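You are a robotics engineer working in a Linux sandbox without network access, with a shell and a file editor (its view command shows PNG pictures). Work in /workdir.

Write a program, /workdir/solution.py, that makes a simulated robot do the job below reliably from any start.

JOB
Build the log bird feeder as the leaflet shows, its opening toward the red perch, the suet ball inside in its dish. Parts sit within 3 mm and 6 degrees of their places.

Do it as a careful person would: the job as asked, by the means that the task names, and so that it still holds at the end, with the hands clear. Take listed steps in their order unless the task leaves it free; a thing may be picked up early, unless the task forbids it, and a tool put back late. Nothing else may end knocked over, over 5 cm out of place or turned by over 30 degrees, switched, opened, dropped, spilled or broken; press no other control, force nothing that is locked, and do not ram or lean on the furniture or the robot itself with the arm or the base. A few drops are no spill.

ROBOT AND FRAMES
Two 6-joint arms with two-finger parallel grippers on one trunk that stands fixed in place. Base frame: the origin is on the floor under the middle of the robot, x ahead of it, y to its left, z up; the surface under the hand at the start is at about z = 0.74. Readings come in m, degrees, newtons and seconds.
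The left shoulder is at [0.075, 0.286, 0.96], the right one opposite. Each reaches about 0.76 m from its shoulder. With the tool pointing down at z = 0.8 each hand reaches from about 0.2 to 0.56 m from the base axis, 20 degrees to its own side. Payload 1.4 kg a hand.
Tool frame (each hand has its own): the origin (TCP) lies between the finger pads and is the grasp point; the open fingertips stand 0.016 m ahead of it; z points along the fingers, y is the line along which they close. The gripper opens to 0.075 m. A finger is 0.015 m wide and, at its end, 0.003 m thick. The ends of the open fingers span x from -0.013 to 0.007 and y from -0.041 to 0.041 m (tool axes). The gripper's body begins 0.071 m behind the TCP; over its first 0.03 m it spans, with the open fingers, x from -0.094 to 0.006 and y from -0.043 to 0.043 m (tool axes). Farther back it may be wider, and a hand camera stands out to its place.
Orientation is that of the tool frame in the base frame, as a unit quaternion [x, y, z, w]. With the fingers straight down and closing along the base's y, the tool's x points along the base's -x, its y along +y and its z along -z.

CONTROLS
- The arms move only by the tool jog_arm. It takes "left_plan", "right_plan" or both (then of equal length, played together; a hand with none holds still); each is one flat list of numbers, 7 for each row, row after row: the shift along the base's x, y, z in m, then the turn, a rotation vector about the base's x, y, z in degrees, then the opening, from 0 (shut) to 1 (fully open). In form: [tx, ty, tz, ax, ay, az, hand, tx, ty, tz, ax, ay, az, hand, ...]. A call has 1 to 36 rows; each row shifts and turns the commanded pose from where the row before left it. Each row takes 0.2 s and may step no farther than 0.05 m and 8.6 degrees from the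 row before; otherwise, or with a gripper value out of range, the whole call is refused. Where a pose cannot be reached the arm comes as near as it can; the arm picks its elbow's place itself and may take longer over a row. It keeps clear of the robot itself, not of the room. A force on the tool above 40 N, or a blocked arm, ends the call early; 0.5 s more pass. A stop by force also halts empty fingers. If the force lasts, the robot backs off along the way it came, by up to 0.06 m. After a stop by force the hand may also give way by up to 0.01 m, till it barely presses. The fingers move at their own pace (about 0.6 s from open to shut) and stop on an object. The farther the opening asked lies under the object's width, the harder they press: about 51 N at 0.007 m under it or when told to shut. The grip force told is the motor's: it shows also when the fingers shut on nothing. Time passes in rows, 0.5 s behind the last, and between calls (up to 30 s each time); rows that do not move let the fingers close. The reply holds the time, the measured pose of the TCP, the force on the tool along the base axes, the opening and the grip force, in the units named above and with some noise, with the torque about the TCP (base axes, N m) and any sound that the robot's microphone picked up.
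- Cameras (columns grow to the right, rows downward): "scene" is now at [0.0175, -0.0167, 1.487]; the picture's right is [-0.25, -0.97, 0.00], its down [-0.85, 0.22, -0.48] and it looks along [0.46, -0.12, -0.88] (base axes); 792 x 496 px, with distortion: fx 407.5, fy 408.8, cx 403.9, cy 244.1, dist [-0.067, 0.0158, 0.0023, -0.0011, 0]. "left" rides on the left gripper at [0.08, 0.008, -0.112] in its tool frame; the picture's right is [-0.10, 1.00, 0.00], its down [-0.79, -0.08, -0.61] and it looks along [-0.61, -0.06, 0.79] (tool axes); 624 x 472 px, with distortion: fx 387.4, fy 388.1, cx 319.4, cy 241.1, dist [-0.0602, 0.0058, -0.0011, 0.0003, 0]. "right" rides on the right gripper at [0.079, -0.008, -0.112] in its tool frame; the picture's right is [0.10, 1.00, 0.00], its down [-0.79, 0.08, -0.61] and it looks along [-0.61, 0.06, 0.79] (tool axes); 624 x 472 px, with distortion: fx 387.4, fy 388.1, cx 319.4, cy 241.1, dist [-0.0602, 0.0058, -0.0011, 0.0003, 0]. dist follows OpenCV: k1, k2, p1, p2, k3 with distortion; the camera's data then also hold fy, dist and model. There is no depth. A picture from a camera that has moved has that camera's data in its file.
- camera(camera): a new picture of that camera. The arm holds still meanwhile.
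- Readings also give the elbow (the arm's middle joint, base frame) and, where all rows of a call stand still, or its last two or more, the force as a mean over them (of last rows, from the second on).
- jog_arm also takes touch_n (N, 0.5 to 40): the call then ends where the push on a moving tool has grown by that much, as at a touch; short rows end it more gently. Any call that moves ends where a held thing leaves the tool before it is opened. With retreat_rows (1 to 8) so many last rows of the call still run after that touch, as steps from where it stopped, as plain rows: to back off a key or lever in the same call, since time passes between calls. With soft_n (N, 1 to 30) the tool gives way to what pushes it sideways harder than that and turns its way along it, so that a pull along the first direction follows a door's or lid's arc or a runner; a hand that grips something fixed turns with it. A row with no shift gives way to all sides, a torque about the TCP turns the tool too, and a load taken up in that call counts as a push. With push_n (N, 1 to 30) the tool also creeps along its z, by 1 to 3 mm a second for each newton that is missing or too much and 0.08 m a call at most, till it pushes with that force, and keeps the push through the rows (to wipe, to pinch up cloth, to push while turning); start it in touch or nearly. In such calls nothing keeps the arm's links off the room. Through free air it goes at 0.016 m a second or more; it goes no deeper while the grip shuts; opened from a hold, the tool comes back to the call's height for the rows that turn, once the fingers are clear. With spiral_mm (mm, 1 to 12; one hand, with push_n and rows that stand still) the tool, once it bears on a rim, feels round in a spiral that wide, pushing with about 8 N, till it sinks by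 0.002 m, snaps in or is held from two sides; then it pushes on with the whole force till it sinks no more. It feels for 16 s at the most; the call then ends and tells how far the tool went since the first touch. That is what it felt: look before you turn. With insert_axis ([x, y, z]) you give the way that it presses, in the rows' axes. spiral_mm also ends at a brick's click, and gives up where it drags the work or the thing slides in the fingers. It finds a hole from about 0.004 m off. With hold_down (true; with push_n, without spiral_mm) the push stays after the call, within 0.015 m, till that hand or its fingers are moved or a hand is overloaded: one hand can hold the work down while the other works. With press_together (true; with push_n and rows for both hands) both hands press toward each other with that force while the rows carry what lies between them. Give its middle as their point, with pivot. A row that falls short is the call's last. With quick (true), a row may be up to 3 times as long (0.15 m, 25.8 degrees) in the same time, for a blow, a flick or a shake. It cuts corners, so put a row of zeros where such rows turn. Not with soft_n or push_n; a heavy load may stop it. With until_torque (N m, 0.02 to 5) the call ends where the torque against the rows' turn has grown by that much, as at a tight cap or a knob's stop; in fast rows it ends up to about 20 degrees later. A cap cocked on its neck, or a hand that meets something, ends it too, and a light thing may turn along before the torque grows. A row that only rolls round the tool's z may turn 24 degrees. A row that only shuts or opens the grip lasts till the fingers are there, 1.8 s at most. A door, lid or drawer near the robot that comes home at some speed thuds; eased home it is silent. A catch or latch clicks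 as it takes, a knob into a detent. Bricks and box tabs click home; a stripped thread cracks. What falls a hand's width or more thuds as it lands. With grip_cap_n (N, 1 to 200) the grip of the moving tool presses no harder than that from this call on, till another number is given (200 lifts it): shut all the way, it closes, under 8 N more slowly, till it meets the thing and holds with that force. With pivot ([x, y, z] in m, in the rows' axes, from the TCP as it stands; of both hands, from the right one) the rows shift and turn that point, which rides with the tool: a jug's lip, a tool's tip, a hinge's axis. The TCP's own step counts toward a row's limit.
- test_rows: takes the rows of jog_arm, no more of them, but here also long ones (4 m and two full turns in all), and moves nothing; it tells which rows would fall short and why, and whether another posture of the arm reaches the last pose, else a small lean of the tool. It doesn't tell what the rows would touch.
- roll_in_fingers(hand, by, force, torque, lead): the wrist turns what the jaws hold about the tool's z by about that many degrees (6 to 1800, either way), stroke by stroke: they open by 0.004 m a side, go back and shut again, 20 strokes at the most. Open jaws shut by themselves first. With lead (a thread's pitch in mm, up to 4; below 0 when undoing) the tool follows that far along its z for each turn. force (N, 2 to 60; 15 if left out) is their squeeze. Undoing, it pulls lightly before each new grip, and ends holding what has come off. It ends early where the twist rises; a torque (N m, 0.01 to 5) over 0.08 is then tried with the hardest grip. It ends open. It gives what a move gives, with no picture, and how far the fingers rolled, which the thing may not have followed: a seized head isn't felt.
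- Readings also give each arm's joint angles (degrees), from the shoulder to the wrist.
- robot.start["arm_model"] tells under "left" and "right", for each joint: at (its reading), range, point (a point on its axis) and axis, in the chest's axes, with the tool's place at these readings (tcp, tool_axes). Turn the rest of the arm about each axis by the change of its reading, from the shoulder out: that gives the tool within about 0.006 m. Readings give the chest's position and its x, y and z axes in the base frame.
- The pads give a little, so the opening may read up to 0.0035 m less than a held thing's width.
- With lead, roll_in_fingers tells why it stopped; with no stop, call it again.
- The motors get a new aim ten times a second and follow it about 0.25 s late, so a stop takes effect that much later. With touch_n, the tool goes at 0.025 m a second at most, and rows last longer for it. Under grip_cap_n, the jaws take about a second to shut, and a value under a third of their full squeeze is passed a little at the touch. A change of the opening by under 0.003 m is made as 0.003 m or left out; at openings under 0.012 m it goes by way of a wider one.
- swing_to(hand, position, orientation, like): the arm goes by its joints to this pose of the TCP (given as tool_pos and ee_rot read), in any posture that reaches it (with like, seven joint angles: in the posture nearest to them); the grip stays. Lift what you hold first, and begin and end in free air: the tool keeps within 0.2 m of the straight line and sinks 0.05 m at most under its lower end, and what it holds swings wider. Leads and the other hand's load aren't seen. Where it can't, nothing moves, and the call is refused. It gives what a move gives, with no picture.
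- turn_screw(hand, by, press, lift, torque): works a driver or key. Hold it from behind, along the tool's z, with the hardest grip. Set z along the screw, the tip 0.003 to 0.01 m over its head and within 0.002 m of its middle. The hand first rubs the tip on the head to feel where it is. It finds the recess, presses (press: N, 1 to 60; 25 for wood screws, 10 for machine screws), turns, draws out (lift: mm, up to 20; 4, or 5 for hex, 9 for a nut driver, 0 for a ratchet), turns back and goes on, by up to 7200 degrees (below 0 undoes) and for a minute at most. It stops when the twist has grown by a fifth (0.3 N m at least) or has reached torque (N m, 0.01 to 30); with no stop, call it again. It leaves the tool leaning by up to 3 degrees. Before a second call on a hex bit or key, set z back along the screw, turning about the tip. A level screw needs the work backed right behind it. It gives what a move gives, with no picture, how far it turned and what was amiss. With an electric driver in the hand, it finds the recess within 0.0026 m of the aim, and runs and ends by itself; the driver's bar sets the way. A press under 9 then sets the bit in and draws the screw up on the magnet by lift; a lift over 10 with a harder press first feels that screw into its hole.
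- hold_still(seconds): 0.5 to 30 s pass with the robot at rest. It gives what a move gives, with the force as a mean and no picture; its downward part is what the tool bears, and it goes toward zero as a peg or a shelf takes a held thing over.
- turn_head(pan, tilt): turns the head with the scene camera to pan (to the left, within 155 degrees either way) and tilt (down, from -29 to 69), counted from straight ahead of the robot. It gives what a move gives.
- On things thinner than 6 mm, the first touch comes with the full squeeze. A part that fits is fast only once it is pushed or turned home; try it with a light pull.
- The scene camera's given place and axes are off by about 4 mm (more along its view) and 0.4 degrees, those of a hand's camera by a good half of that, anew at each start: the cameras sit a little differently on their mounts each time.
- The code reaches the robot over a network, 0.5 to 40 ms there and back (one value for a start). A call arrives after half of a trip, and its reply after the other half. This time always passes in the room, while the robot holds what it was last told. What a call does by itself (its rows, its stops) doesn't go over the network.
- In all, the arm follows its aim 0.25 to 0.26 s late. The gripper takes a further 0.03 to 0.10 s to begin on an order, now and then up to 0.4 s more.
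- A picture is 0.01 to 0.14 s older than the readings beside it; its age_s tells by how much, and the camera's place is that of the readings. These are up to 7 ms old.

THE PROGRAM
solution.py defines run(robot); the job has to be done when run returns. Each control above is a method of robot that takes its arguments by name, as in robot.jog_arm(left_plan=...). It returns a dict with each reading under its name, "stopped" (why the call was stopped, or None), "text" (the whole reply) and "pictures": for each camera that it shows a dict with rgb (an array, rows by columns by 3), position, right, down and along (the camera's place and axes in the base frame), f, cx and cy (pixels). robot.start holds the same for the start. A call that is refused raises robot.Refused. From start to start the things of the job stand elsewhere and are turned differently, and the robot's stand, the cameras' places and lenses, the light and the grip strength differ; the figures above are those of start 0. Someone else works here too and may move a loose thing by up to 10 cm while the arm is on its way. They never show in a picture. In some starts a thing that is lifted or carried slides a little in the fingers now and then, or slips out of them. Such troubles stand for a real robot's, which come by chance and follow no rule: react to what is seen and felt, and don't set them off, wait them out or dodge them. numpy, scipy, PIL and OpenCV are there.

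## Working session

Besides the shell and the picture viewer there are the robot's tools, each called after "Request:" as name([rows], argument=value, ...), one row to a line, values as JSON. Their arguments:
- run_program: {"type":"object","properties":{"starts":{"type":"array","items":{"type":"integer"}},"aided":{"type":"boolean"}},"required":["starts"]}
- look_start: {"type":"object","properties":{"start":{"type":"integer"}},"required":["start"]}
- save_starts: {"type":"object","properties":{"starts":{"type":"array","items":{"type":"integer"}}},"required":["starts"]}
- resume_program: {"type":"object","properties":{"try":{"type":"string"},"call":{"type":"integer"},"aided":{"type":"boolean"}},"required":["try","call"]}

Start 0 reads:
clock: 0.0
left_tool_pos: [0.2661, 0.0689, 0.9672]
left_ee_rot: [0.005, 1.0, 0.0, 0.004]
left_wrist_force: [0.2, 0.2, -0.2]
left_moment: [0.01, -0.01, 0.0]
left_opening: 0.0749
left_finger_force: 0.1
left_joint angles: [43.0, 14.7, 0.0, 90.8, 74.2, 90.3, 42.4]
left_elbow: [0.124, 0.2409, 1.215]
right_tool_pos: [0.2351, -0.4896, 0.9671]
right_ee_rot: [0.004, 1.0, -0.001, -0.005]
right_wrist_force: [0.5, 0.3, -0.5]
right_moment: [-0.01, 0.04, -0.01]
right_opening: 0.0749
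right_finger_force: 0.1
right_joint angles: [-40.6, 4.4, 0.0, 103.1, 73.0, 90.5, -40.1]
right_elbow: [0.09, -0.3262, 1.2231]
chest position: [0.0, -0.0001, 0.9601]
chest axes: [[1.0, -0.0004, 0.0], [0.0004, 1.0, 0.0], [0.0, 0.0, 1.0]]
head pan, tilt: [-14.7, 61.3]
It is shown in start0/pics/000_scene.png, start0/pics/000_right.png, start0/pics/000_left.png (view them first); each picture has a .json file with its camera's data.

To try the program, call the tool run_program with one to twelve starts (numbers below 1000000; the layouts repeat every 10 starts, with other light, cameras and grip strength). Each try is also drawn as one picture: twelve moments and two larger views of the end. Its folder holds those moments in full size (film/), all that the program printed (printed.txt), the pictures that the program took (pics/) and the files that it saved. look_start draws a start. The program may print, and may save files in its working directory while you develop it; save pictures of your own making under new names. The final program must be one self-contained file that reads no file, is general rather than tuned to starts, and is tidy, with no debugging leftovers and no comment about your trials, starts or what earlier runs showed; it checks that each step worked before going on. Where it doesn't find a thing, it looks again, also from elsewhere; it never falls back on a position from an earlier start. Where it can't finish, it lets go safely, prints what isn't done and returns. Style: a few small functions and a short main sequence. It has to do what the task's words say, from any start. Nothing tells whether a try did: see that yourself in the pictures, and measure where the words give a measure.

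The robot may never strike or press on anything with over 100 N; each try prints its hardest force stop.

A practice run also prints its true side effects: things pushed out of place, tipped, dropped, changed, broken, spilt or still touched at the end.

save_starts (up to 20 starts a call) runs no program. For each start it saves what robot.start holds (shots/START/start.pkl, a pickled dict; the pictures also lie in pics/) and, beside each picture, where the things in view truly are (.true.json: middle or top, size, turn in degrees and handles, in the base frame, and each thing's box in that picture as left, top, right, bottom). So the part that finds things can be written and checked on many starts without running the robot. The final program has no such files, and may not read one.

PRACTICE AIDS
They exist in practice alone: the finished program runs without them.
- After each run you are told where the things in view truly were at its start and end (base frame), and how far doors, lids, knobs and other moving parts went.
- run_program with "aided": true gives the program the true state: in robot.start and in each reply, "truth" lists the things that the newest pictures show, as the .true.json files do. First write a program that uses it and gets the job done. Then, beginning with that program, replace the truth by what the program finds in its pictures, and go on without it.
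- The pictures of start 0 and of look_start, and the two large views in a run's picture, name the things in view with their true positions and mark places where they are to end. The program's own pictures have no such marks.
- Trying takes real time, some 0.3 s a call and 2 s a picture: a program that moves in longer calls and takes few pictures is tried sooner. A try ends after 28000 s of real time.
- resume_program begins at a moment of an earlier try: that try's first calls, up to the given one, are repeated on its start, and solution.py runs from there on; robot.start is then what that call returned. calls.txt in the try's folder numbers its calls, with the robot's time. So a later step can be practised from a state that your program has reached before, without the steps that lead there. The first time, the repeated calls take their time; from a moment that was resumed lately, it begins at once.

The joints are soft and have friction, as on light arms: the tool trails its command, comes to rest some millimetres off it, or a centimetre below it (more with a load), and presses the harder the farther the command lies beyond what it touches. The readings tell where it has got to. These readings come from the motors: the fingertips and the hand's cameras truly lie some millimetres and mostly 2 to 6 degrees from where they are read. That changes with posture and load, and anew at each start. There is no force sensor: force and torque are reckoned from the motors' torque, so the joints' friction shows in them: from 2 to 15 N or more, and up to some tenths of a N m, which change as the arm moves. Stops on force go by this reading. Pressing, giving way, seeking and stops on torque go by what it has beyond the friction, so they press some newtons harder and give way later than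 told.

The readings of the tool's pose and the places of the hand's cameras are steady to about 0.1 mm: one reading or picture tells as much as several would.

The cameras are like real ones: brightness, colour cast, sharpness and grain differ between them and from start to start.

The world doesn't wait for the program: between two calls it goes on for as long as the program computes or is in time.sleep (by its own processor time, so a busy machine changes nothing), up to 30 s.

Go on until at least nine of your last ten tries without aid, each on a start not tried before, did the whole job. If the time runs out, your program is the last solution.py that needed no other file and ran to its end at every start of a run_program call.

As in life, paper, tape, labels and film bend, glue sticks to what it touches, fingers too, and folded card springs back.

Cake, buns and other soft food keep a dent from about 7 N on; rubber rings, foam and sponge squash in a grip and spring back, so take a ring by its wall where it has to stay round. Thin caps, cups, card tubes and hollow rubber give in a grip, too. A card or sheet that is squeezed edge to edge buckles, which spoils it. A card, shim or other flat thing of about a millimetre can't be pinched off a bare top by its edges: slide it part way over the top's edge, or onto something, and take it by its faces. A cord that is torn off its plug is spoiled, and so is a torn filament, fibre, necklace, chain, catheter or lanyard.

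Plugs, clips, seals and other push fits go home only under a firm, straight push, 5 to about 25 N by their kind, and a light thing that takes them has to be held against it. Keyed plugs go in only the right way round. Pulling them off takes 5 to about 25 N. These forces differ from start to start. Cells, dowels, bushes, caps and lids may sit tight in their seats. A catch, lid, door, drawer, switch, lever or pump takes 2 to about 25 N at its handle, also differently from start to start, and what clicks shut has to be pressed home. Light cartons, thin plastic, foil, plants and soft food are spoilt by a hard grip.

```bash
cd /workdir; ls -laR . | head -50; cat start0/pics/*.json; nproc; free -g; python3 -c "import cv2, numpy, scipy; print(cv2.__version__, numpy.__version__, scipy.__version__)"
```

```text
.:
total 16
drwxr-xr-x  4 agent agent 4096 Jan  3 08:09 .
drwxr-xr-x 22 root  root  4096 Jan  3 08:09 ..
drwxr-xr-x  2 agent agent 4096 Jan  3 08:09 pics
drwxr-xr-x  3 agent agent 4096 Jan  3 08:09 start0

./pics:
total 8
drwxr-xr-x 2 agent agent 4096 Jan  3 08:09 .
drwxr-xr-x 4 agent agent 4096 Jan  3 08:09 ..

./start0:
total 12
drwxr-xr-x 3 agent agent 4096 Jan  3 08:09 .
drwxr-xr-x 4 agent agent 4096 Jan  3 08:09 ..
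drwxr-xr-x 2 agent agent 4096 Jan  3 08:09 pics

./start0/pics:
total 1336
drwxr-xr-x 2 agent agent   4096 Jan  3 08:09 .
drwxr-xr-x 3 agent agent   4096 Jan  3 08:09 ..
-rw-r--r-- 1 agent agent    276 Jan  1  1970 000_left.json
-rw-r--r-- 1 agent agent 394547 Jan  1  1970 000_left.png
-rw-r--r-- 1 agent agent    277 Jan  1  1970 000_right.json
-rw-r--r-- 1 agent agent 390331 Jan  1  1970 000_right.png
-rw-r--r-- 1 agent agent    275 Jan  1  1970 000_scene.json
-rw-r--r-- 1 agent agent 556185 Jan  1  1970 000_scene.png
{"position": [0.1856, 0.0777, 1.0783], "right": [0.1082, 0.9942, 0.0014], "down": [0.7814, -0.086, 0.618], "along": [0.6145, -0.0657, -0.7862], "f": 387.4, "cx": 319.4, "cy": 241.1, "fy": 388.1, "dist": [-0.0602, 0.0058, -0.0011, 0.0003, 0], "model": "radial", "age_s": 0.017}{"position": [0.1559, -0.4974, 1.0794], "right": [-0.0874, 0.9962, 0.0002], "down": [0.7947, 0.0697, 0.603], "along": [0.6007, 0.0529, -0.7977], "f": 387.4, "cx": 319.4, "cy": 241.1, "fy": 388.1, "dist": [-0.0602, 0.0058, -0.0011, 0.0003, 0], "model": "radial", "age_s": 0.022}{"position": [0.0175, -0.0167, 1.487], "right": [-0.2536, -0.9673, 0.0], "down": [-0.8486, 0.2225, -0.48], "along": [0.4643, -0.1217, -0.8773], "f": 407.5, "cx": 403.9, "cy": 244.1, "fy": 408.8, "dist": [-0.067, 0.0158, 0.0023, -0.0011, 0], "model": "radial", "age_s": 0.047}2
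               total        used        free      shared  buff/cache   available
Mem:               3           0           3           0           0           3
Swap:              0           0           0
4.12.0 2.3.5 1.16.1
```

View /workdir/start0/pics/000_scene.png

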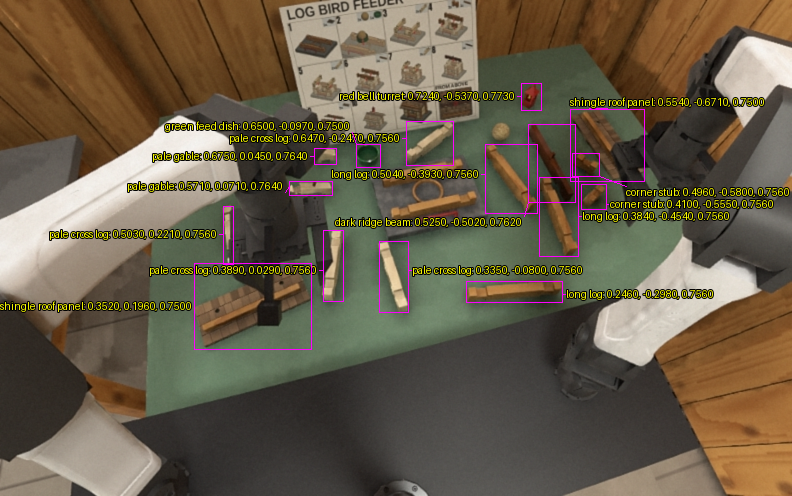

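View /workdir/start0/pics/000_right.png

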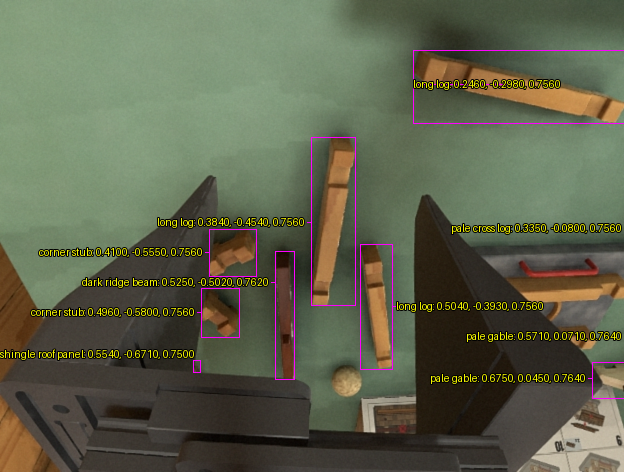

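View /workdir/start0/pics/000_left.png

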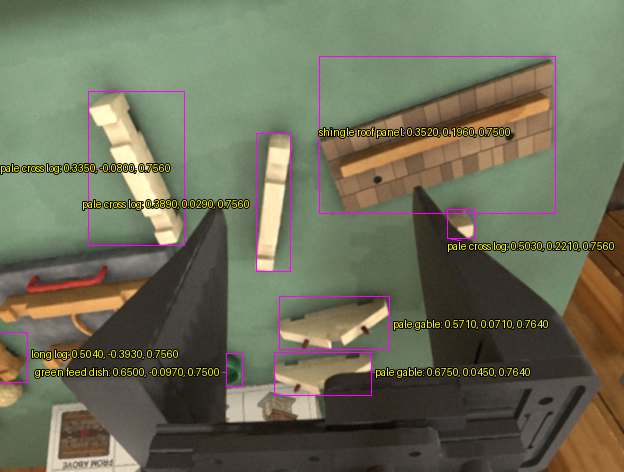

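Request:
save_starts(starts=[0,1,2,3,4,5,6,7,8,9,10,11,12,13,14,15,16,17,18,19])

```text
shots/0: start.pkl, pics/000_scene.true.json, pics/000_right.true.json, pics/000_left.true.json
shots/1: start.pkl, pics/000_scene.true.json, pics/000_right.true.json, pics/000_left.true.json
shots/2: start.pkl, pics/000_scene.true.json, pics/000_right.true.json, pics/000_left.true.json
shots/3: start.pkl, pics/000_scene.true.json, pics/000_right.true.json, pics/000_left.true.json
shots/4: start.pkl, pics/000_scene.true.json, pics/000_right.true.json, pics/000_left.true.json
shots/5: start.pkl, pics/000_scene.true.json, pics/000_right.true.json, pics/000_left.true.json
shots/6: start.pkl, pics/000_scene.true.json, pics/000_right.true.json, pics/000_left.true.json
shots/7: start.pkl, pics/000_scene.true.json, pics/000_right.true.json, pics/000_left.true.json
shots/8: start.pkl, pics/000_scene.true.json, pics/000_right.true.json, pics/000_left.true.json
shots/9: start.pkl, pics/000_scene.true.json, pics/000_right.true.json, pics/000_left.true.json
shots/10: start.pkl, pics/000_scene.true.json, pics/000_right.true.json, pics/000_left.true.json
shots/11: start.pkl, pics/000_scene.true.json, pics/000_right.true.json, pics/000_left.true.json
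shots/12: start.pkl, pics/000_scene.true.json, pics/000_right.true.json, pics/000_left.true.json
shots/13: start.pkl, pics/000_scene.true.json, pics/000_right.true.json, pics/000_left.true.json
shots/14: start.pkl, pics/000_scene.true.json, pics/000_right.true.json, pics/000_left.true.json
shots/15: start.pkl, pics/000_scene.true.json, pics/000_right.true.json, pics/000_left.true.json
shots/16: start.pkl, pics/000_scene.true.json, pics/000_right.true.json, pics/000_left.true.json
shots/17: start.pkl, pics/000_scene.true.json, pics/000_right.true.json, pics/000_left.true.json
shots/18: start.pkl, pics/000_scene.true.json, pics/000_right.true.json, pics/000_left.true.json
shots/19: start.pkl, pics/000_scene.true.json, pics/000_right.true.json, pics/000_left.true.json
```

Request:
look_start(start=1)

```text
clock: 0.0
left_tool_pos: [0.324, 0.0882, 0.967]
left_ee_rot: [0.005, 1.0, 0.002, 0.004]
left_wrist_force: [-0.6, 1.0, -0.3]
left_moment: [-0.01, 0.01, -0.01]
left_opening: 0.0751
left_finger_force: 0.1
left_joint angles: [34.8, 22.4, 0.0, 80.6, 76.8, 90.5, 34.2]
left_elbow: [0.1591, 0.2311, 1.204]
right_tool_pos: [0.2495, -0.4771, 0.9866]
right_ee_rot: [0.005, 1.0, -0.004, 0.0]
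right_wrist_force: [0.9, -0.5, 0.2]
right_moment: [0.0, -0.03, 0.02]
right_opening: 0.0751
right_finger_force: 0.1
right_joint angles: [-36.9, 4.4, 0.0, 98.6, 76.8, 90.4, -36.4]
right_elbow: [0.0919, -0.3241, 1.2232]
chest position: [-0.0001, 0.0001, 0.9599]
chest axes: [[1.0, -0.0004, 0.0], [0.0004, 1.0, 0.0], [0.0, 0.0, 1.0]]
head pan, tilt: [-7.9, 59.4]
pictures: runs/002_start1/pics/000_scene.png, runs/002_start1/pics/000_right.png, runs/002_start1/pics/000_left.png
```

```bash
cd /workdir; cat shots/0/pics/000_scene.true.json; echo; ls shots/0/pics; python3 -c "
import pickle
d=pickle.load(open('shots/0/start.pkl','rb'))
for k,v in d.items():
    if k=='pictures':
        for c,p in v.items(): print(c,{a:(b if a!='rgb' else b.shape) for a,b in p.items()})
    else: print(k,':',v)
"
```

```text
{"time_s": 0.0, "things": [{"name": "pale cross log", "centre": [0.647, -0.247, 0.756], "size": [0.14, 0.018, 0.032], "yaw": -61.0, "tilt": 0, "foot_top_z": [0.74, 0.772], "box": [406, 121, 453, 165]}, {"name": "pale cross log", "centre": [0.335, -0.08, 0.756], "size": [0.14, 0.018, 0.032], "yaw": 2.0, "tilt": 0, "foot_top_z": [0.74, 0.772], "box": [379, 241, 408, 312]}, {"name": "pale cross log", "centre": [0.389, 0.029, 0.756], "size": [0.14, 0.018, 0.032], "yaw": -17.0, "tilt": 0, "foot_top_z": [0.74, 0.772], "box": [323, 230, 343, 301]}, {"name": "pale cross log", "centre": [0.503, 0.221, 0.756], "size": [0.14, 0.018, 0.032], "yaw": 2.0, "tilt": 0, "foot_top_z": [0.74, 0.772], "box": [223, 206, 233, 264]}, {"name": "long log", "centre": [0.504, -0.393, 0.756], "size": [0.18, 0.018, 0.032], "yaw": 11.0, "tilt": 0, "foot_top_z": [0.74, 0.772], "box": [485, 144, 537, 213]}, {"name": "long log", "centre": [0.246, -0.298, 0.756], "size": [0.18, 0.018, 0.032], "yaw": -100.0, "tilt":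 0, "foot_top_z": [0.74, 0.772], "box": [466, 281, 562, 302]}, {"name": "long log", "centre": [0.384, -0.454, 0.756], "size": [0.18, 0.018, 0.032], "yaw": -6.0, "tilt": 0, "foot_top_z": [0.74, 0.772], "box": [539, 177, 578, 256]}, {"name": "corner stub", "centre": [0.496, -0.58, 0.756], "size": [0.05, 0.018, 0.032], "yaw": 37.0, "tilt": 0, "foot_top_z": [0.74, 0.772], "box": [572, 153, 599, 176]}, {"name": "corner stub", "centre": [0.41, -0.555, 0.756], "size": [0.05, 0.018, 0.032], "yaw": 118.0, "tilt": 0, "foot_top_z": [0.74, 0.772], "box": [581, 184, 606, 209]}, {"name": "pale gable", "centre": [0.571, 0.071, 0.764], "size": [0.14, 0.018, 0.049], "yaw": -81.0, "tilt": 0, "foot_top_z": [0.74, 0.789], "box": [289, 181, 332, 195]}, {"name": "pale gable", "centre": [0.675, 0.045, 0.764], "size": [0.14, 0.018, 0.049], "yaw": -91.0, "tilt": 0, "foot_top_z": [0.74, 0.789], "box": [314, 148, 336, 164]}, {"name": "dark ridge beam", "centre": [0.525, -0.502, 0.762], "size": [0.21, 0.014, 0.044], "yaw": 0.0, "tilt": 0, "foot_top_z": [0.74, 0.784], "box": [528, 124, 575, 202]}, {"name": "shingle roof panel", "centre": [0.352, 0.196, 0.75], "size": [0.21, 0.085, 0.02], "yaw": -78.0, "tilt": 0, "foot_top_z": [0.74, 0.76], "box": [194, 263, 311, 349]}, {"name": "shingle roof panel", "centre": [0.554, -0.671, 0.75], "size": [0.21, 0.085, 0.02], "yaw": -178.0, "tilt": 0, "foot_top_z": [0.74, 0.76], "box": [570, 109, 644, 181]}, {"name": "red bell turret", "centre": [0.724, -0.537, 0.773], "size": [0.028, 0.028, 0.066], "yaw": 122.0, "tilt": 0, "foot_top_z": [0.74, 0.806], "box": [521, 83, 541, 110]}, {"name": "green feed dish", "centre": [0.65, -0.097, 0.75], "size": [0.054, 0.054, 0.02], "yaw": -168.0, "tilt": 0, "foot_top_z": [0.74, 0.76], "box": [356, 144, 380, 167]}]}
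000_left.json
000_left.png
000_left.true.json
000_right.json
000_right.png
000_right.true.json
000_scene.json
000_scene.png
000_scene.true.json
stopped : None
text : clock: 0.0
left_tool_pos: [0.2661, 0.0689, 0.9672]
left_ee_rot: [0.005, 1.0, 0.0, 0.004]
left_wrist_force: [0.2, 0.2, -0.2]
left_moment: [0.01, -0.01, 0.0]
left_opening: 0.0749
left_finger_force: 0.1
left_joint angles: [43.0, 14.7, 0.0, 90.8, 74.2, 90.3, 42.4]
left_elbow: [0.124, 0.2409, 1.215]
right_tool_pos: [0.2351, -0.4896, 0.9671]
right_ee_rot: [0.004, 1.0, -0.001, -0.005]
right_wrist_force: [0.5, 0.3, -0.5]
right_moment: [-0.01, 0.04, -0.01]
right_opening: 0.0749
right_finger_force: 0.1
right_joint angles: [-40.6, 4.4, 0.0, 103.1, 73.0, 90.5, -40.1]
right_elbow: [0.09, -0.3262, 1.2231]
chest position: [0.0, -0.0001, 0.9601]
chest axes: [[1.0, -0.0004, 0.0], [0.0004, 1.0, 0.0], [0.0, 0.0, 1.0]]
head pan, tilt: [-14.7, 61.3]
clock : 0.0
left_tool_pos : [0.2661, 0.0689, 0.9672]
left_ee_rot : [0.005, 1.0, 0.0, 0.004]
left_wrist_force : [0.2, 0.2, -0.2]
left_moment : [0.01, -0.01, 0.0]
left_opening : 0.0749
left_finger_force : 0.1
left_joint angles : [43.0, 14.7, 0.0, 90.8, 74.2, 90.3, 42.4]
left_elbow : [0.124, 0.2409, 1.215]
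right_tool_pos : [0.2351, -0.4896, 0.9671]
right_ee_rot : [0.004, 1.0, -0.001, -0.005]
right_wrist_force : [0.5, 0.3, -0.5]
right_moment : [-0.01, 0.04, -0.01]
right_opening : 0.0749
right_finger_force : 0.1
right_joint angles : [-40.6, 4.4, 0.0, 103.1, 73.0, 90.5, -40.1]
right_elbow : [0.09, -0.3262, 1.2231]
chest position : [0.0, -0.0001, 0.9601]
chest axes : [[1.0, -0.0004, 0.0], [0.0004, 1.0, 0.0], [0.0, 0.0, 1.0]]
head pan, tilt : [-14.7, 61.3]
scene {'position': array([ 0.0175, -0.0167,  1.487 ]), 'right': array([-0.2536, -0.9673,  0.    ]), 'down': array([-0.8486,  0.2225, -0.48  ]), 'along': array([ 0.4643, -0.1217, -0.8773]), 'f': 407.5, 'cx': 403.9, 'cy': 244.1, 'fy': 408.8, 'dist': array([-0.067 ,  0.0158,  0.0023, -0.0011,  0.    ]), 'model': 'radial', 'age_s': 0.047, 'rgb': (496, 792, 3)}
right {'position': array([ 0.1559, -0.4974,  1.0794]), 'right': array([-8.740e-02,  9.962e-01,  2.000e-04]), 'down': array([0.7947, 0.0697, 0.603 ]), 'along': array([ 0.6007,  0.0529, -0.7977]), 'f': 387.4, 'cx': 319.4, 'cy': 241.1, 'fy': 388.1, 'dist': array([-0.0602,  0.0058, -0.0011,  0.0003,  0.    ]), 'model': 'radial', 'age_s': 0.022, 'rgb': (472, 624, 3)}
left {'position': array([0.1856, 0.0777, 1.0783]), 'right': array([0.1082, 0.9942, 0.0014]), 'down': array([ 0.7814, -0.086 ,  0.618 ]), 'along': array([ 0.6145, -0.0657, -0.7862]), 'f': 387.4, 'cx': 319.4, 'cy': 241.1, 'fy': 388.1, 'dist': array([-0.0602,  0.0058, -0.0011,  0.0003,  0.    ]), 'model': 'radial', 'age_s': 0.017, 'rgb': (472, 624, 3)}
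arm_model : {'left': {'at': [42.96, 14.68, 0.0, 90.8, 74.18, 90.33, 42.39], 'range': [[-148.0, 173.0], [-88.0, 118.0], [0.0, 0.0], [2.0, 175.0], [-88.0, 88.0], [2.0, 178.0], [-118.0, 118.0]], 'point': [[0.06, 0.3, -0.0409], [0.0746, 0.2864, 0.0], [0.0746, 0.2864, 0.0], [0.1236, 0.2408, 0.2554], [0.3081, 0.069, 0.2478], [0.3373, 0.0417, 0.1741], [0.3087, 0.0687, 0.1385]], 'axis': [[0.0, 0.0, -1.0], [0.6815, 0.7318, 0.0], [0.0, 0.0, 0.0], [0.6815, 0.7318, 0.0], [0.6815, 0.7318, 0.0], [0.7318, -0.6815, 0.006], [-0.0083, -0.0002, 1.0]], 'slides': [False, False, False, False, False, False, False], 'tcp': [0.2658, 0.0691, 0.0072], 'tool_axes': [[-0.9999, 0.01, -0.0083], [0.01, 1.0, 0.0002], [0.0083, 0.0002, -1.0]]}, 'right': {'at': [-40.6, 4.39, 0.0, 103.08, 72.95, 90.47, -40.07], 'range': [[-148.0, 173.0], [-88.0, 118.0], [0.0, 0.0], [2.0, 175.0], [-88.0, 88.0], [2.0, 178.0], [-118.0, 118.0]], 'point': [[0.06, -0.3, -0.0409], [0.0752, -0.313, 0.0], [0.0752, -0.313, 0.0], [0.0905, -0.3261, 0.2632], [0.2817, -0.4899, 0.2469], [0.3112, -0.5153, 0.1726], [0.2809, -0.4897, 0.1376]], 'axis': [[0.0, 0.0, 1.0], [0.6507, 0.7593, 0.0], [0.0, 0.0, 0.0], [0.6507, 0.7593, 0.0], [0.6507, 0.7593, 0.0], [-0.7593, 0.6507, 0.0073], [-0.0109, -0.0014, -0.9999]], 'slides': [False, False, False, False, False, False, False], 'tcp': [0.2354, -0.4894, 0.0071], 'tool_axes': [[-0.9999, 0.0091, 0.0109], [0.0091, 1.0, -0.0015], [-0.0109, -0.0014, -0.9999]]}}
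```

View /workdir/runs/002_start1/pics/000_scene.png

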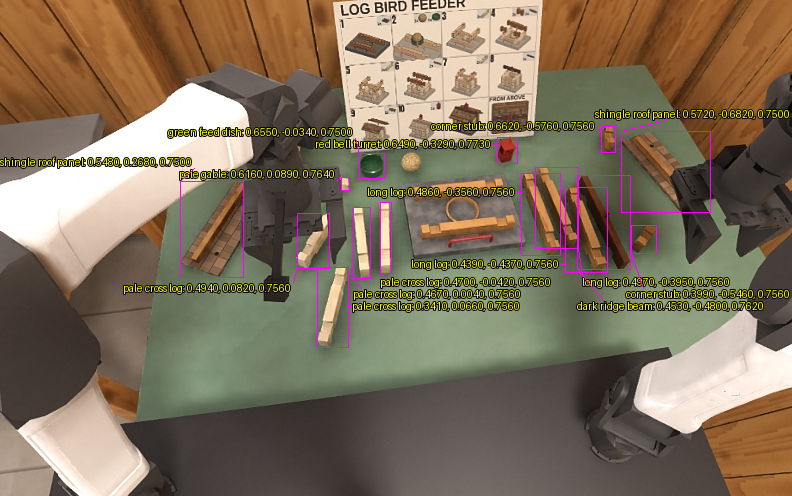

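```bash
cd /workdir; mkdir -p dev view; cat > dev/mont.py <<'E'
import pickle, numpy as np, cv2, sys
ims=[pickle.load(open(f'shots/{i}/start.pkl','rb'))['pictures']['scene']['rgb'][:400] for i in range(10)]
for k,(a,b) in enumerate([(0,6),(6,10)]):
    s=ims[a:b]
    m=np.vstack([np.hstack(s[i:i+2]) for i in range(0,len(s),2)])
    cv2.imwrite(f'view/m{k}.png',m[...,::-1])
E
python3 dev/mont.py; python3 - <<'E'
import json
for s in range(20):
    T={}
    for c in ['scene','left','right']:
        for t in json.load(open(f'/workdir/shots/{s}/pics/000_{c}.true.json'))['things']:
            T[(t['name'],tuple(t.get('centre',t.get('top',[0]))))]=t
    print('start',s,len(T))
    if s<11:
      for k,t in sorted(T.items()): print('  ',k,t.get('yaw'),t['size'] if s<2 else '', [x for x in t if x not in('name','centre','size','yaw','tilt','foot_top_z','box')] or '')
E
```

```text
start 0 16
   ('corner stub', (0.41, -0.555, 0.756)) 118.0 [0.05, 0.018, 0.032] 
   ('corner stub', (0.496, -0.58, 0.756)) 37.0 [0.05, 0.018, 0.032] 
   ('dark ridge beam', (0.525, -0.502, 0.762)) 0.0 [0.21, 0.014, 0.044] 
   ('green feed dish', (0.65, -0.097, 0.75)) -168.0 [0.054, 0.054, 0.02] 
   ('long log', (0.246, -0.298, 0.756)) -100.0 [0.18, 0.018, 0.032] 
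   ('long log', (0.384, -0.454, 0.756)) -6.0 [0.18, 0.018, 0.032] 
   ('long log', (0.504, -0.393, 0.756)) 11.0 [0.18, 0.018, 0.032] 
   ('pale cross log', (0.335, -0.08, 0.756)) 2.0 [0.14, 0.018, 0.032] 
   ('pale cross log', (0.389, 0.029, 0.756)) -17.0 [0.14, 0.018, 0.032] 
   ('pale cross log', (0.503, 0.221, 0.756)) 2.0 [0.14, 0.018, 0.032] 
   ('pale cross log', (0.647, -0.247, 0.756)) -61.0 [0.14, 0.018, 0.032] 
   ('pale gable', (0.571, 0.071, 0.764)) -81.0 [0.14, 0.018, 0.049] 
   ('pale gable', (0.675, 0.045, 0.764)) -91.0 [0.14, 0.018, 0.049] 
   ('red bell turret', (0.724, -0.537, 0.773)) 122.0 [0.028, 0.028, 0.066] 
   ('shingle roof panel', (0.352, 0.196, 0.75)) -78.0 [0.21, 0.085, 0.02] 
   ('shingle roof panel', (0.554, -0.671, 0.75)) -178.0 [0.21, 0.085, 0.02] 
start 1 16
   ('corner stub', (0.399, -0.546, 0.756)) -52.0 [0.05, 0.018, 0.032] 
   ('corner stub', (0.662, -0.576, 0.756)) 163.0 [0.05, 0.018, 0.032] 
   ('dark ridge beam', (0.453, -0.48, 0.762)) 3.0 [0.21, 0.014, 0.044] 
   ('green feed dish', (0.655, -0.034, 0.75)) -78.0 [0.054, 0.054, 0.02] 
   ('long log', (0.439, -0.437, 0.756)) 179.0 [0.18, 0.018, 0.032] 
   ('long log', (0.486, -0.356, 0.756)) 1.0 [0.18, 0.018, 0.032] 
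   ('long log', (0.497, -0.395, 0.756)) 2.0 [0.18, 0.018, 0.032] 
   ('pale cross log', (0.341, 0.066, 0.756)) -17.0 [0.14, 0.018, 0.032] 
   ('pale cross log', (0.467, 0.004, 0.756)) 0.0 [0.14, 0.018, 0.032] 
   ('pale cross log', (0.47, -0.042, 0.756)) -6.0 [0.14, 0.018, 0.032] 
   ('pale cross log', (0.494, 0.082, 0.756)) -32.0 [0.14, 0.018, 0.032] 
   ('pale gable', (0.616, 0.089, 0.764)) -93.0 [0.14, 0.018, 0.049] 
   ('pale gable', (0.752, 0.127, 0.764)) -6.0 [0.14, 0.018, 0.049] 
   ('red bell turret', (0.649, -0.329, 0.773)) -79.0 [0.028, 0.028, 0.066] 
   ('shingle roof panel', (0.548, 0.268, 0.75)) 153.0 [0.21, 0.085, 0.02] 
   ('shingle roof panel', (0.572, -0.682, 0.75)) -165.0 [0.21, 0.085, 0.02] 
start 2 16
   ('corner stub', (0.246, -0.252, 0.756)) 153.0  
   ('corner stub', (0.263, -0.1, 0.756)) 90.0  
   ('dark ridge beam', (0.543, -0.247, 0.762)) 6.0  
   ('green feed dish', (0.622, 0.167, 0.75)) 100.0  
   ('long log', (0.466, -0.54, 0.756)) -171.0  
   ('long log', (0.525, -0.186, 0.756)) -2.0  
   ('long log', (0.537, -0.148, 0.756)) 1.0  
   ('pale cross log', (0.267, 0.232, 0.756)) 133.0  
   ('pale cross log', (0.362, -0.058, 0.756)) -109.0  
   ('pale cross log', (0.402, 0.546, 0.756)) -14.0  
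   ('pale cross log', (0.453, 0.165, 0.756)) 8.0  
   ('pale gable', (0.501, 0.307, 0.764)) 124.0  
   ('pale gable', (0.589, 0.303, 0.764)) -96.0  
   ('red bell turret', (0.708, -0.268, 0.773)) -37.0  
   ('shingle roof panel', (0.464, -0.428, 0.75)) -173.0  
   ('shingle roof panel', (0.513, 0.434, 0.75)) 0.0  
start 3 16
   ('corner stub', (0.404, -0.54, 0.756)) -8.0  
   ('corner stub', (0.541, -0.607, 0.756)) -142.0  
   ('dark ridge beam', (0.515, -0.5, 0.762)) 0.0  
   ('green feed dish', (0.642, -0.221, 0.75)) 154.0  
   ('long log', (0.317, -0.46, 0.756)) 6.0  
   ('long log', (0.514, -0.382, 0.756)) 12.0  
   ('long log', (0.691, -0.562, 0.756)) 108.0  
   ('pale cross log', (0.315, -0.173, 0.756)) -144.0  
   ('pale cross log', (0.45, 0.055, 0.756)) -14.0  
   ('pale cross log', (0.465, 0.105, 0.756)) 0.0  
   ('pale cross log', (0.503, -0.04, 0.756)) -6.0  
   ('pale gable', (0.601, 0.304, 0.764)) 0.0  
   ('pale gable', (0.637, 0.043, 0.764)) 153.0  
   ('red bell turret', (0.309, -0.336, 0.773)) 141.0  
   ('shingle roof panel', (0.382, -0.668, 0.75)) 149.0  
   ('shingle roof panel', (0.502, 0.2, 0.75)) 11.0  
start 4 16
   ('corner stub', (0.46, -0.518, 0.756)) 97.0  
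   ('corner stub', (0.54, -0.559, 0.756)) 167.0  
   ('dark ridge beam', (0.718, -0.449, 0.762)) 6.0  
   ('green feed dish', (0.368, -0.139, 0.75)) 14.0  
   ('long log', (0.476, -0.452, 0.756)) -6.0  
   ('long log', (0.5, -0.407, 0.756)) 0.0  
   ('long log', (0.521, -0.351, 0.756)) 11.0  
   ('pale cross log', (0.405, 0.115, 0.756)) 4.0  
   ('pale cross log', (0.436, -0.011, 0.756)) 26.0  
   ('pale cross log', (0.44, 0.064, 0.756)) 1.0  
   ('pale cross log', (0.707, 0.138, 0.756)) -6.0  
   ('pale gable', (0.549, 0.328, 0.764)) 21.0  
   ('pale gable', (0.598, -0.001, 0.764)) -115.0  
   ('red bell turret', (0.632, -0.171, 0.773)) -116.0  
   ('shingle roof panel', (0.52, 0.235, 0.75)) 0.0  
   ('shingle roof panel', (0.606, -0.66, 0.75)) -170.0  
start 5 16
   ('corner stub', (0.657, -0.329, 0.756)) 44.0  
   ('corner stub', (0.664, -0.687, 0.756)) 47.0  
   ('dark ridge beam', (0.474, -0.549, 0.762)) 2.0  
   ('green feed dish', (0.351, -0.21, 0.75)) 88.0  
   ('long log', (0.463, -0.396, 0.756)) -2.0  
   ('long log', (0.506, -0.44, 0.756)) -2.0  
   ('long log', (0.541, -0.49, 0.756)) 0.0  
   ('pale cross log', (0.429, -0.012, 0.756)) -2.0  
   ('pale cross log', (0.445, 0.052, 0.756)) 11.0  
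   ('pale cross log', (0.477, -0.091, 0.756)) 7.0  
   ('pale cross log', (0.487, 0.107, 0.756)) -178.0  
   ('pale gable', (0.577, -0.004, 0.764)) -92.0  
   ('pale gable', (0.676, -0.037, 0.764)) 85.0  
   ('red bell turret', (0.608, -0.618, 0.773)) -34.0  
   ('shingle roof panel', (0.421, -0.706, 0.75)) -51.0  
   ('shingle roof panel', (0.535, 0.231, 0.75)) -20.0  
start 6 16
   ('corner stub', (0.519, -0.579, 0.756)) 19.0  
   ('corner stub', (0.652, -0.433, 0.756)) -58.0  
   ('dark ridge beam', (0.522, -0.534, 0.762)) 0.0  
   ('green feed dish', (0.649, -0.145, 0.75)) -15.0  
   ('long log', (0.314, -0.576, 0.756)) 100.0  
   ('long log', (0.475, -0.462, 0.756)) -2.0  
   ('long log', (0.5, -0.5, 0.756)) -1.0  
   ('pale cross log', (0.256, -0.023, 0.756)) -2.0  
   ('pale cross log', (0.398, -0.106, 0.756)) 176.0  
   ('pale cross log', (0.429, -0.059, 0.756)) -7.0  
   ('pale cross log', (0.464, 0.014, 0.756)) -159.0  
   ('pale gable', (0.588, -0.011, 0.764)) -91.0  
   ('pale gable', (0.753, 0.006, 0.764)) 1.0  
   ('red bell turret', (0.659, -0.495, 0.773)) 74.0  
   ('shingle roof panel', (0.444, 0.222, 0.75)) 147.0  
   ('shingle roof panel', (0.545, -0.694, 0.75)) -173.0  
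start 7 16
   ('corner stub', (0.412, -0.584, 0.756)) -164.0  
   ('corner stub', (0.593, -0.44, 0.756)) -176.0  
   ('dark ridge beam', (0.517, -0.509, 0.762)) 4.0  
   ('green feed dish', (0.66, -0.03, 0.75)) 108.0  
   ('long log', (0.298, -0.435, 0.756)) -108.0  
   ('long log', (0.442, -0.431, 0.756)) -24.0  
   ('long log', (0.509, -0.355, 0.756)) 178.0  
   ('pale cross log', (0.376, 0.06, 0.756)) -10.0  
   ('pale cross log', (0.453, 0.005, 0.756)) 4.0  
   ('pale cross log', (0.464, -0.038, 0.756)) 176.0  
   ('pale cross log', (0.521, 0.115, 0.756)) -2.0  
   ('pale gable', (0.663, 0.114, 0.764)) -75.0  
   ('pale gable', (0.773, 0.122, 0.764)) 121.0  
   ('red bell turret', (0.656, -0.191, 0.773)) 168.0  
   ('shingle roof panel', (0.481, 0.258, 0.75)) 22.0  
   ('shingle roof panel', (0.564, -0.693, 0.75)) 161.0  
start 8 16
   ('corner stub', (0.328, -0.336, 0.756)) 92.0  
   ('corner stub', (0.45, -0.534, 0.756)) -136.0  
   ('dark ridge beam', (0.536, -0.445, 0.762)) -2.0  
   ('green feed dish', (0.609, 0.016, 0.75)) 72.0  
   ('long log', (0.465, -0.322, 0.756)) -14.0  
   ('long log', (0.53, -0.388, 0.756)) -6.0  
   ('long log', (0.655, -0.263, 0.756)) 79.0  
   ('pale cross log', (0.393, 0.007, 0.756)) 0.0  
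   ('pale cross log', (0.408, 0.175, 0.756)) -9.0  
   ('pale cross log', (0.454, 0.107, 0.756)) 6.0  
   ('pale cross log', (0.465, 0.055, 0.756)) -2.0  
   ('pale gable', (0.594, 0.14, 0.764)) -97.0  
   ('pale gable', (0.739, 0.219, 0.764)) -91.0  
   ('red bell turret', (0.527, -0.504, 0.773)) -43.0  
   ('shingle roof panel', (0.47, 0.321, 0.75)) 8.0  
   ('shingle roof panel', (0.66, -0.627, 0.75)) 171.0  
start 9 16
   ('corner stub', (0.559, -0.503, 0.756)) -176.0  
   ('corner stub', (0.658, -0.264, 0.756)) 57.0  
   ('dark ridge beam', (0.519, -0.346, 0.762)) -2.0  
   ('green feed dish', (0.658, 0.013, 0.75)) -102.0  
   ('long log', (0.41, -0.523, 0.756)) -126.0  
   ('long log', (0.438, -0.307, 0.756)) -2.0  
   ('long log', (0.542, -0.398, 0.756)) -10.0  
   ('pale cross log', (0.351, -0.097, 0.756)) -66.0  
   ('pale cross log', (0.404, 0.165, 0.756)) -9.0  
   ('pale cross log', (0.43, 0.004, 0.756)) 1.0  
   ('pale cross log', (0.445, 0.11, 0.756)) -3.0  
   ('pale gable', (0.471, 0.045, 0.764)) 177.0  
   ('pale gable', (0.632, 0.151, 0.764)) 2.0  
   ('red bell turret', (0.635, -0.115, 0.773)) -99.0  
   ('shingle roof panel', (0.496, 0.32, 0.75)) -39.0  
   ('shingle roof panel', (0.735, -0.604, 0.75)) -144.0  
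start 10 16
   ('corner stub', (0.41, -0.555, 0.756)) 118.0  
   ('corner stub', (0.496, -0.58, 0.756)) 37.0  
   ('dark ridge beam', (0.525, -0.502, 0.762)) 0.0  
   ('green feed dish', (0.65, -0.097, 0.75)) -168.0  
   ('long log', (0.246, -0.298, 0.756)) -100.0  
   ('long log', (0.384, -0.454, 0.756)) -6.0  
   ('long log', (0.504, -0.393, 0.756)) 11.0  
   ('pale cross log', (0.335, -0.08, 0.756)) 2.0  
   ('pale cross log', (0.389, 0.029, 0.756)) -17.0  
   ('pale cross log', (0.503, 0.221, 0.756)) 2.0  
   ('pale cross log', (0.647, -0.247, 0.756)) -61.0  
   ('pale gable', (0.571, 0.071, 0.764)) -81.0  
   ('pale gable', (0.675, 0.045, 0.764)) -91.0  
   ('red bell turret', (0.724, -0.537, 0.773)) 122.0  
   ('shingle roof panel', (0.352, 0.196, 0.75)) -78.0  
   ('shingle roof panel', (0.554, -0.671, 0.75)) -178.0  
start 11 16
start 12 16
start 13 16
start 14 16
start 15 16
start 16 16
start 17 16
start 18 16
start 19 16
```

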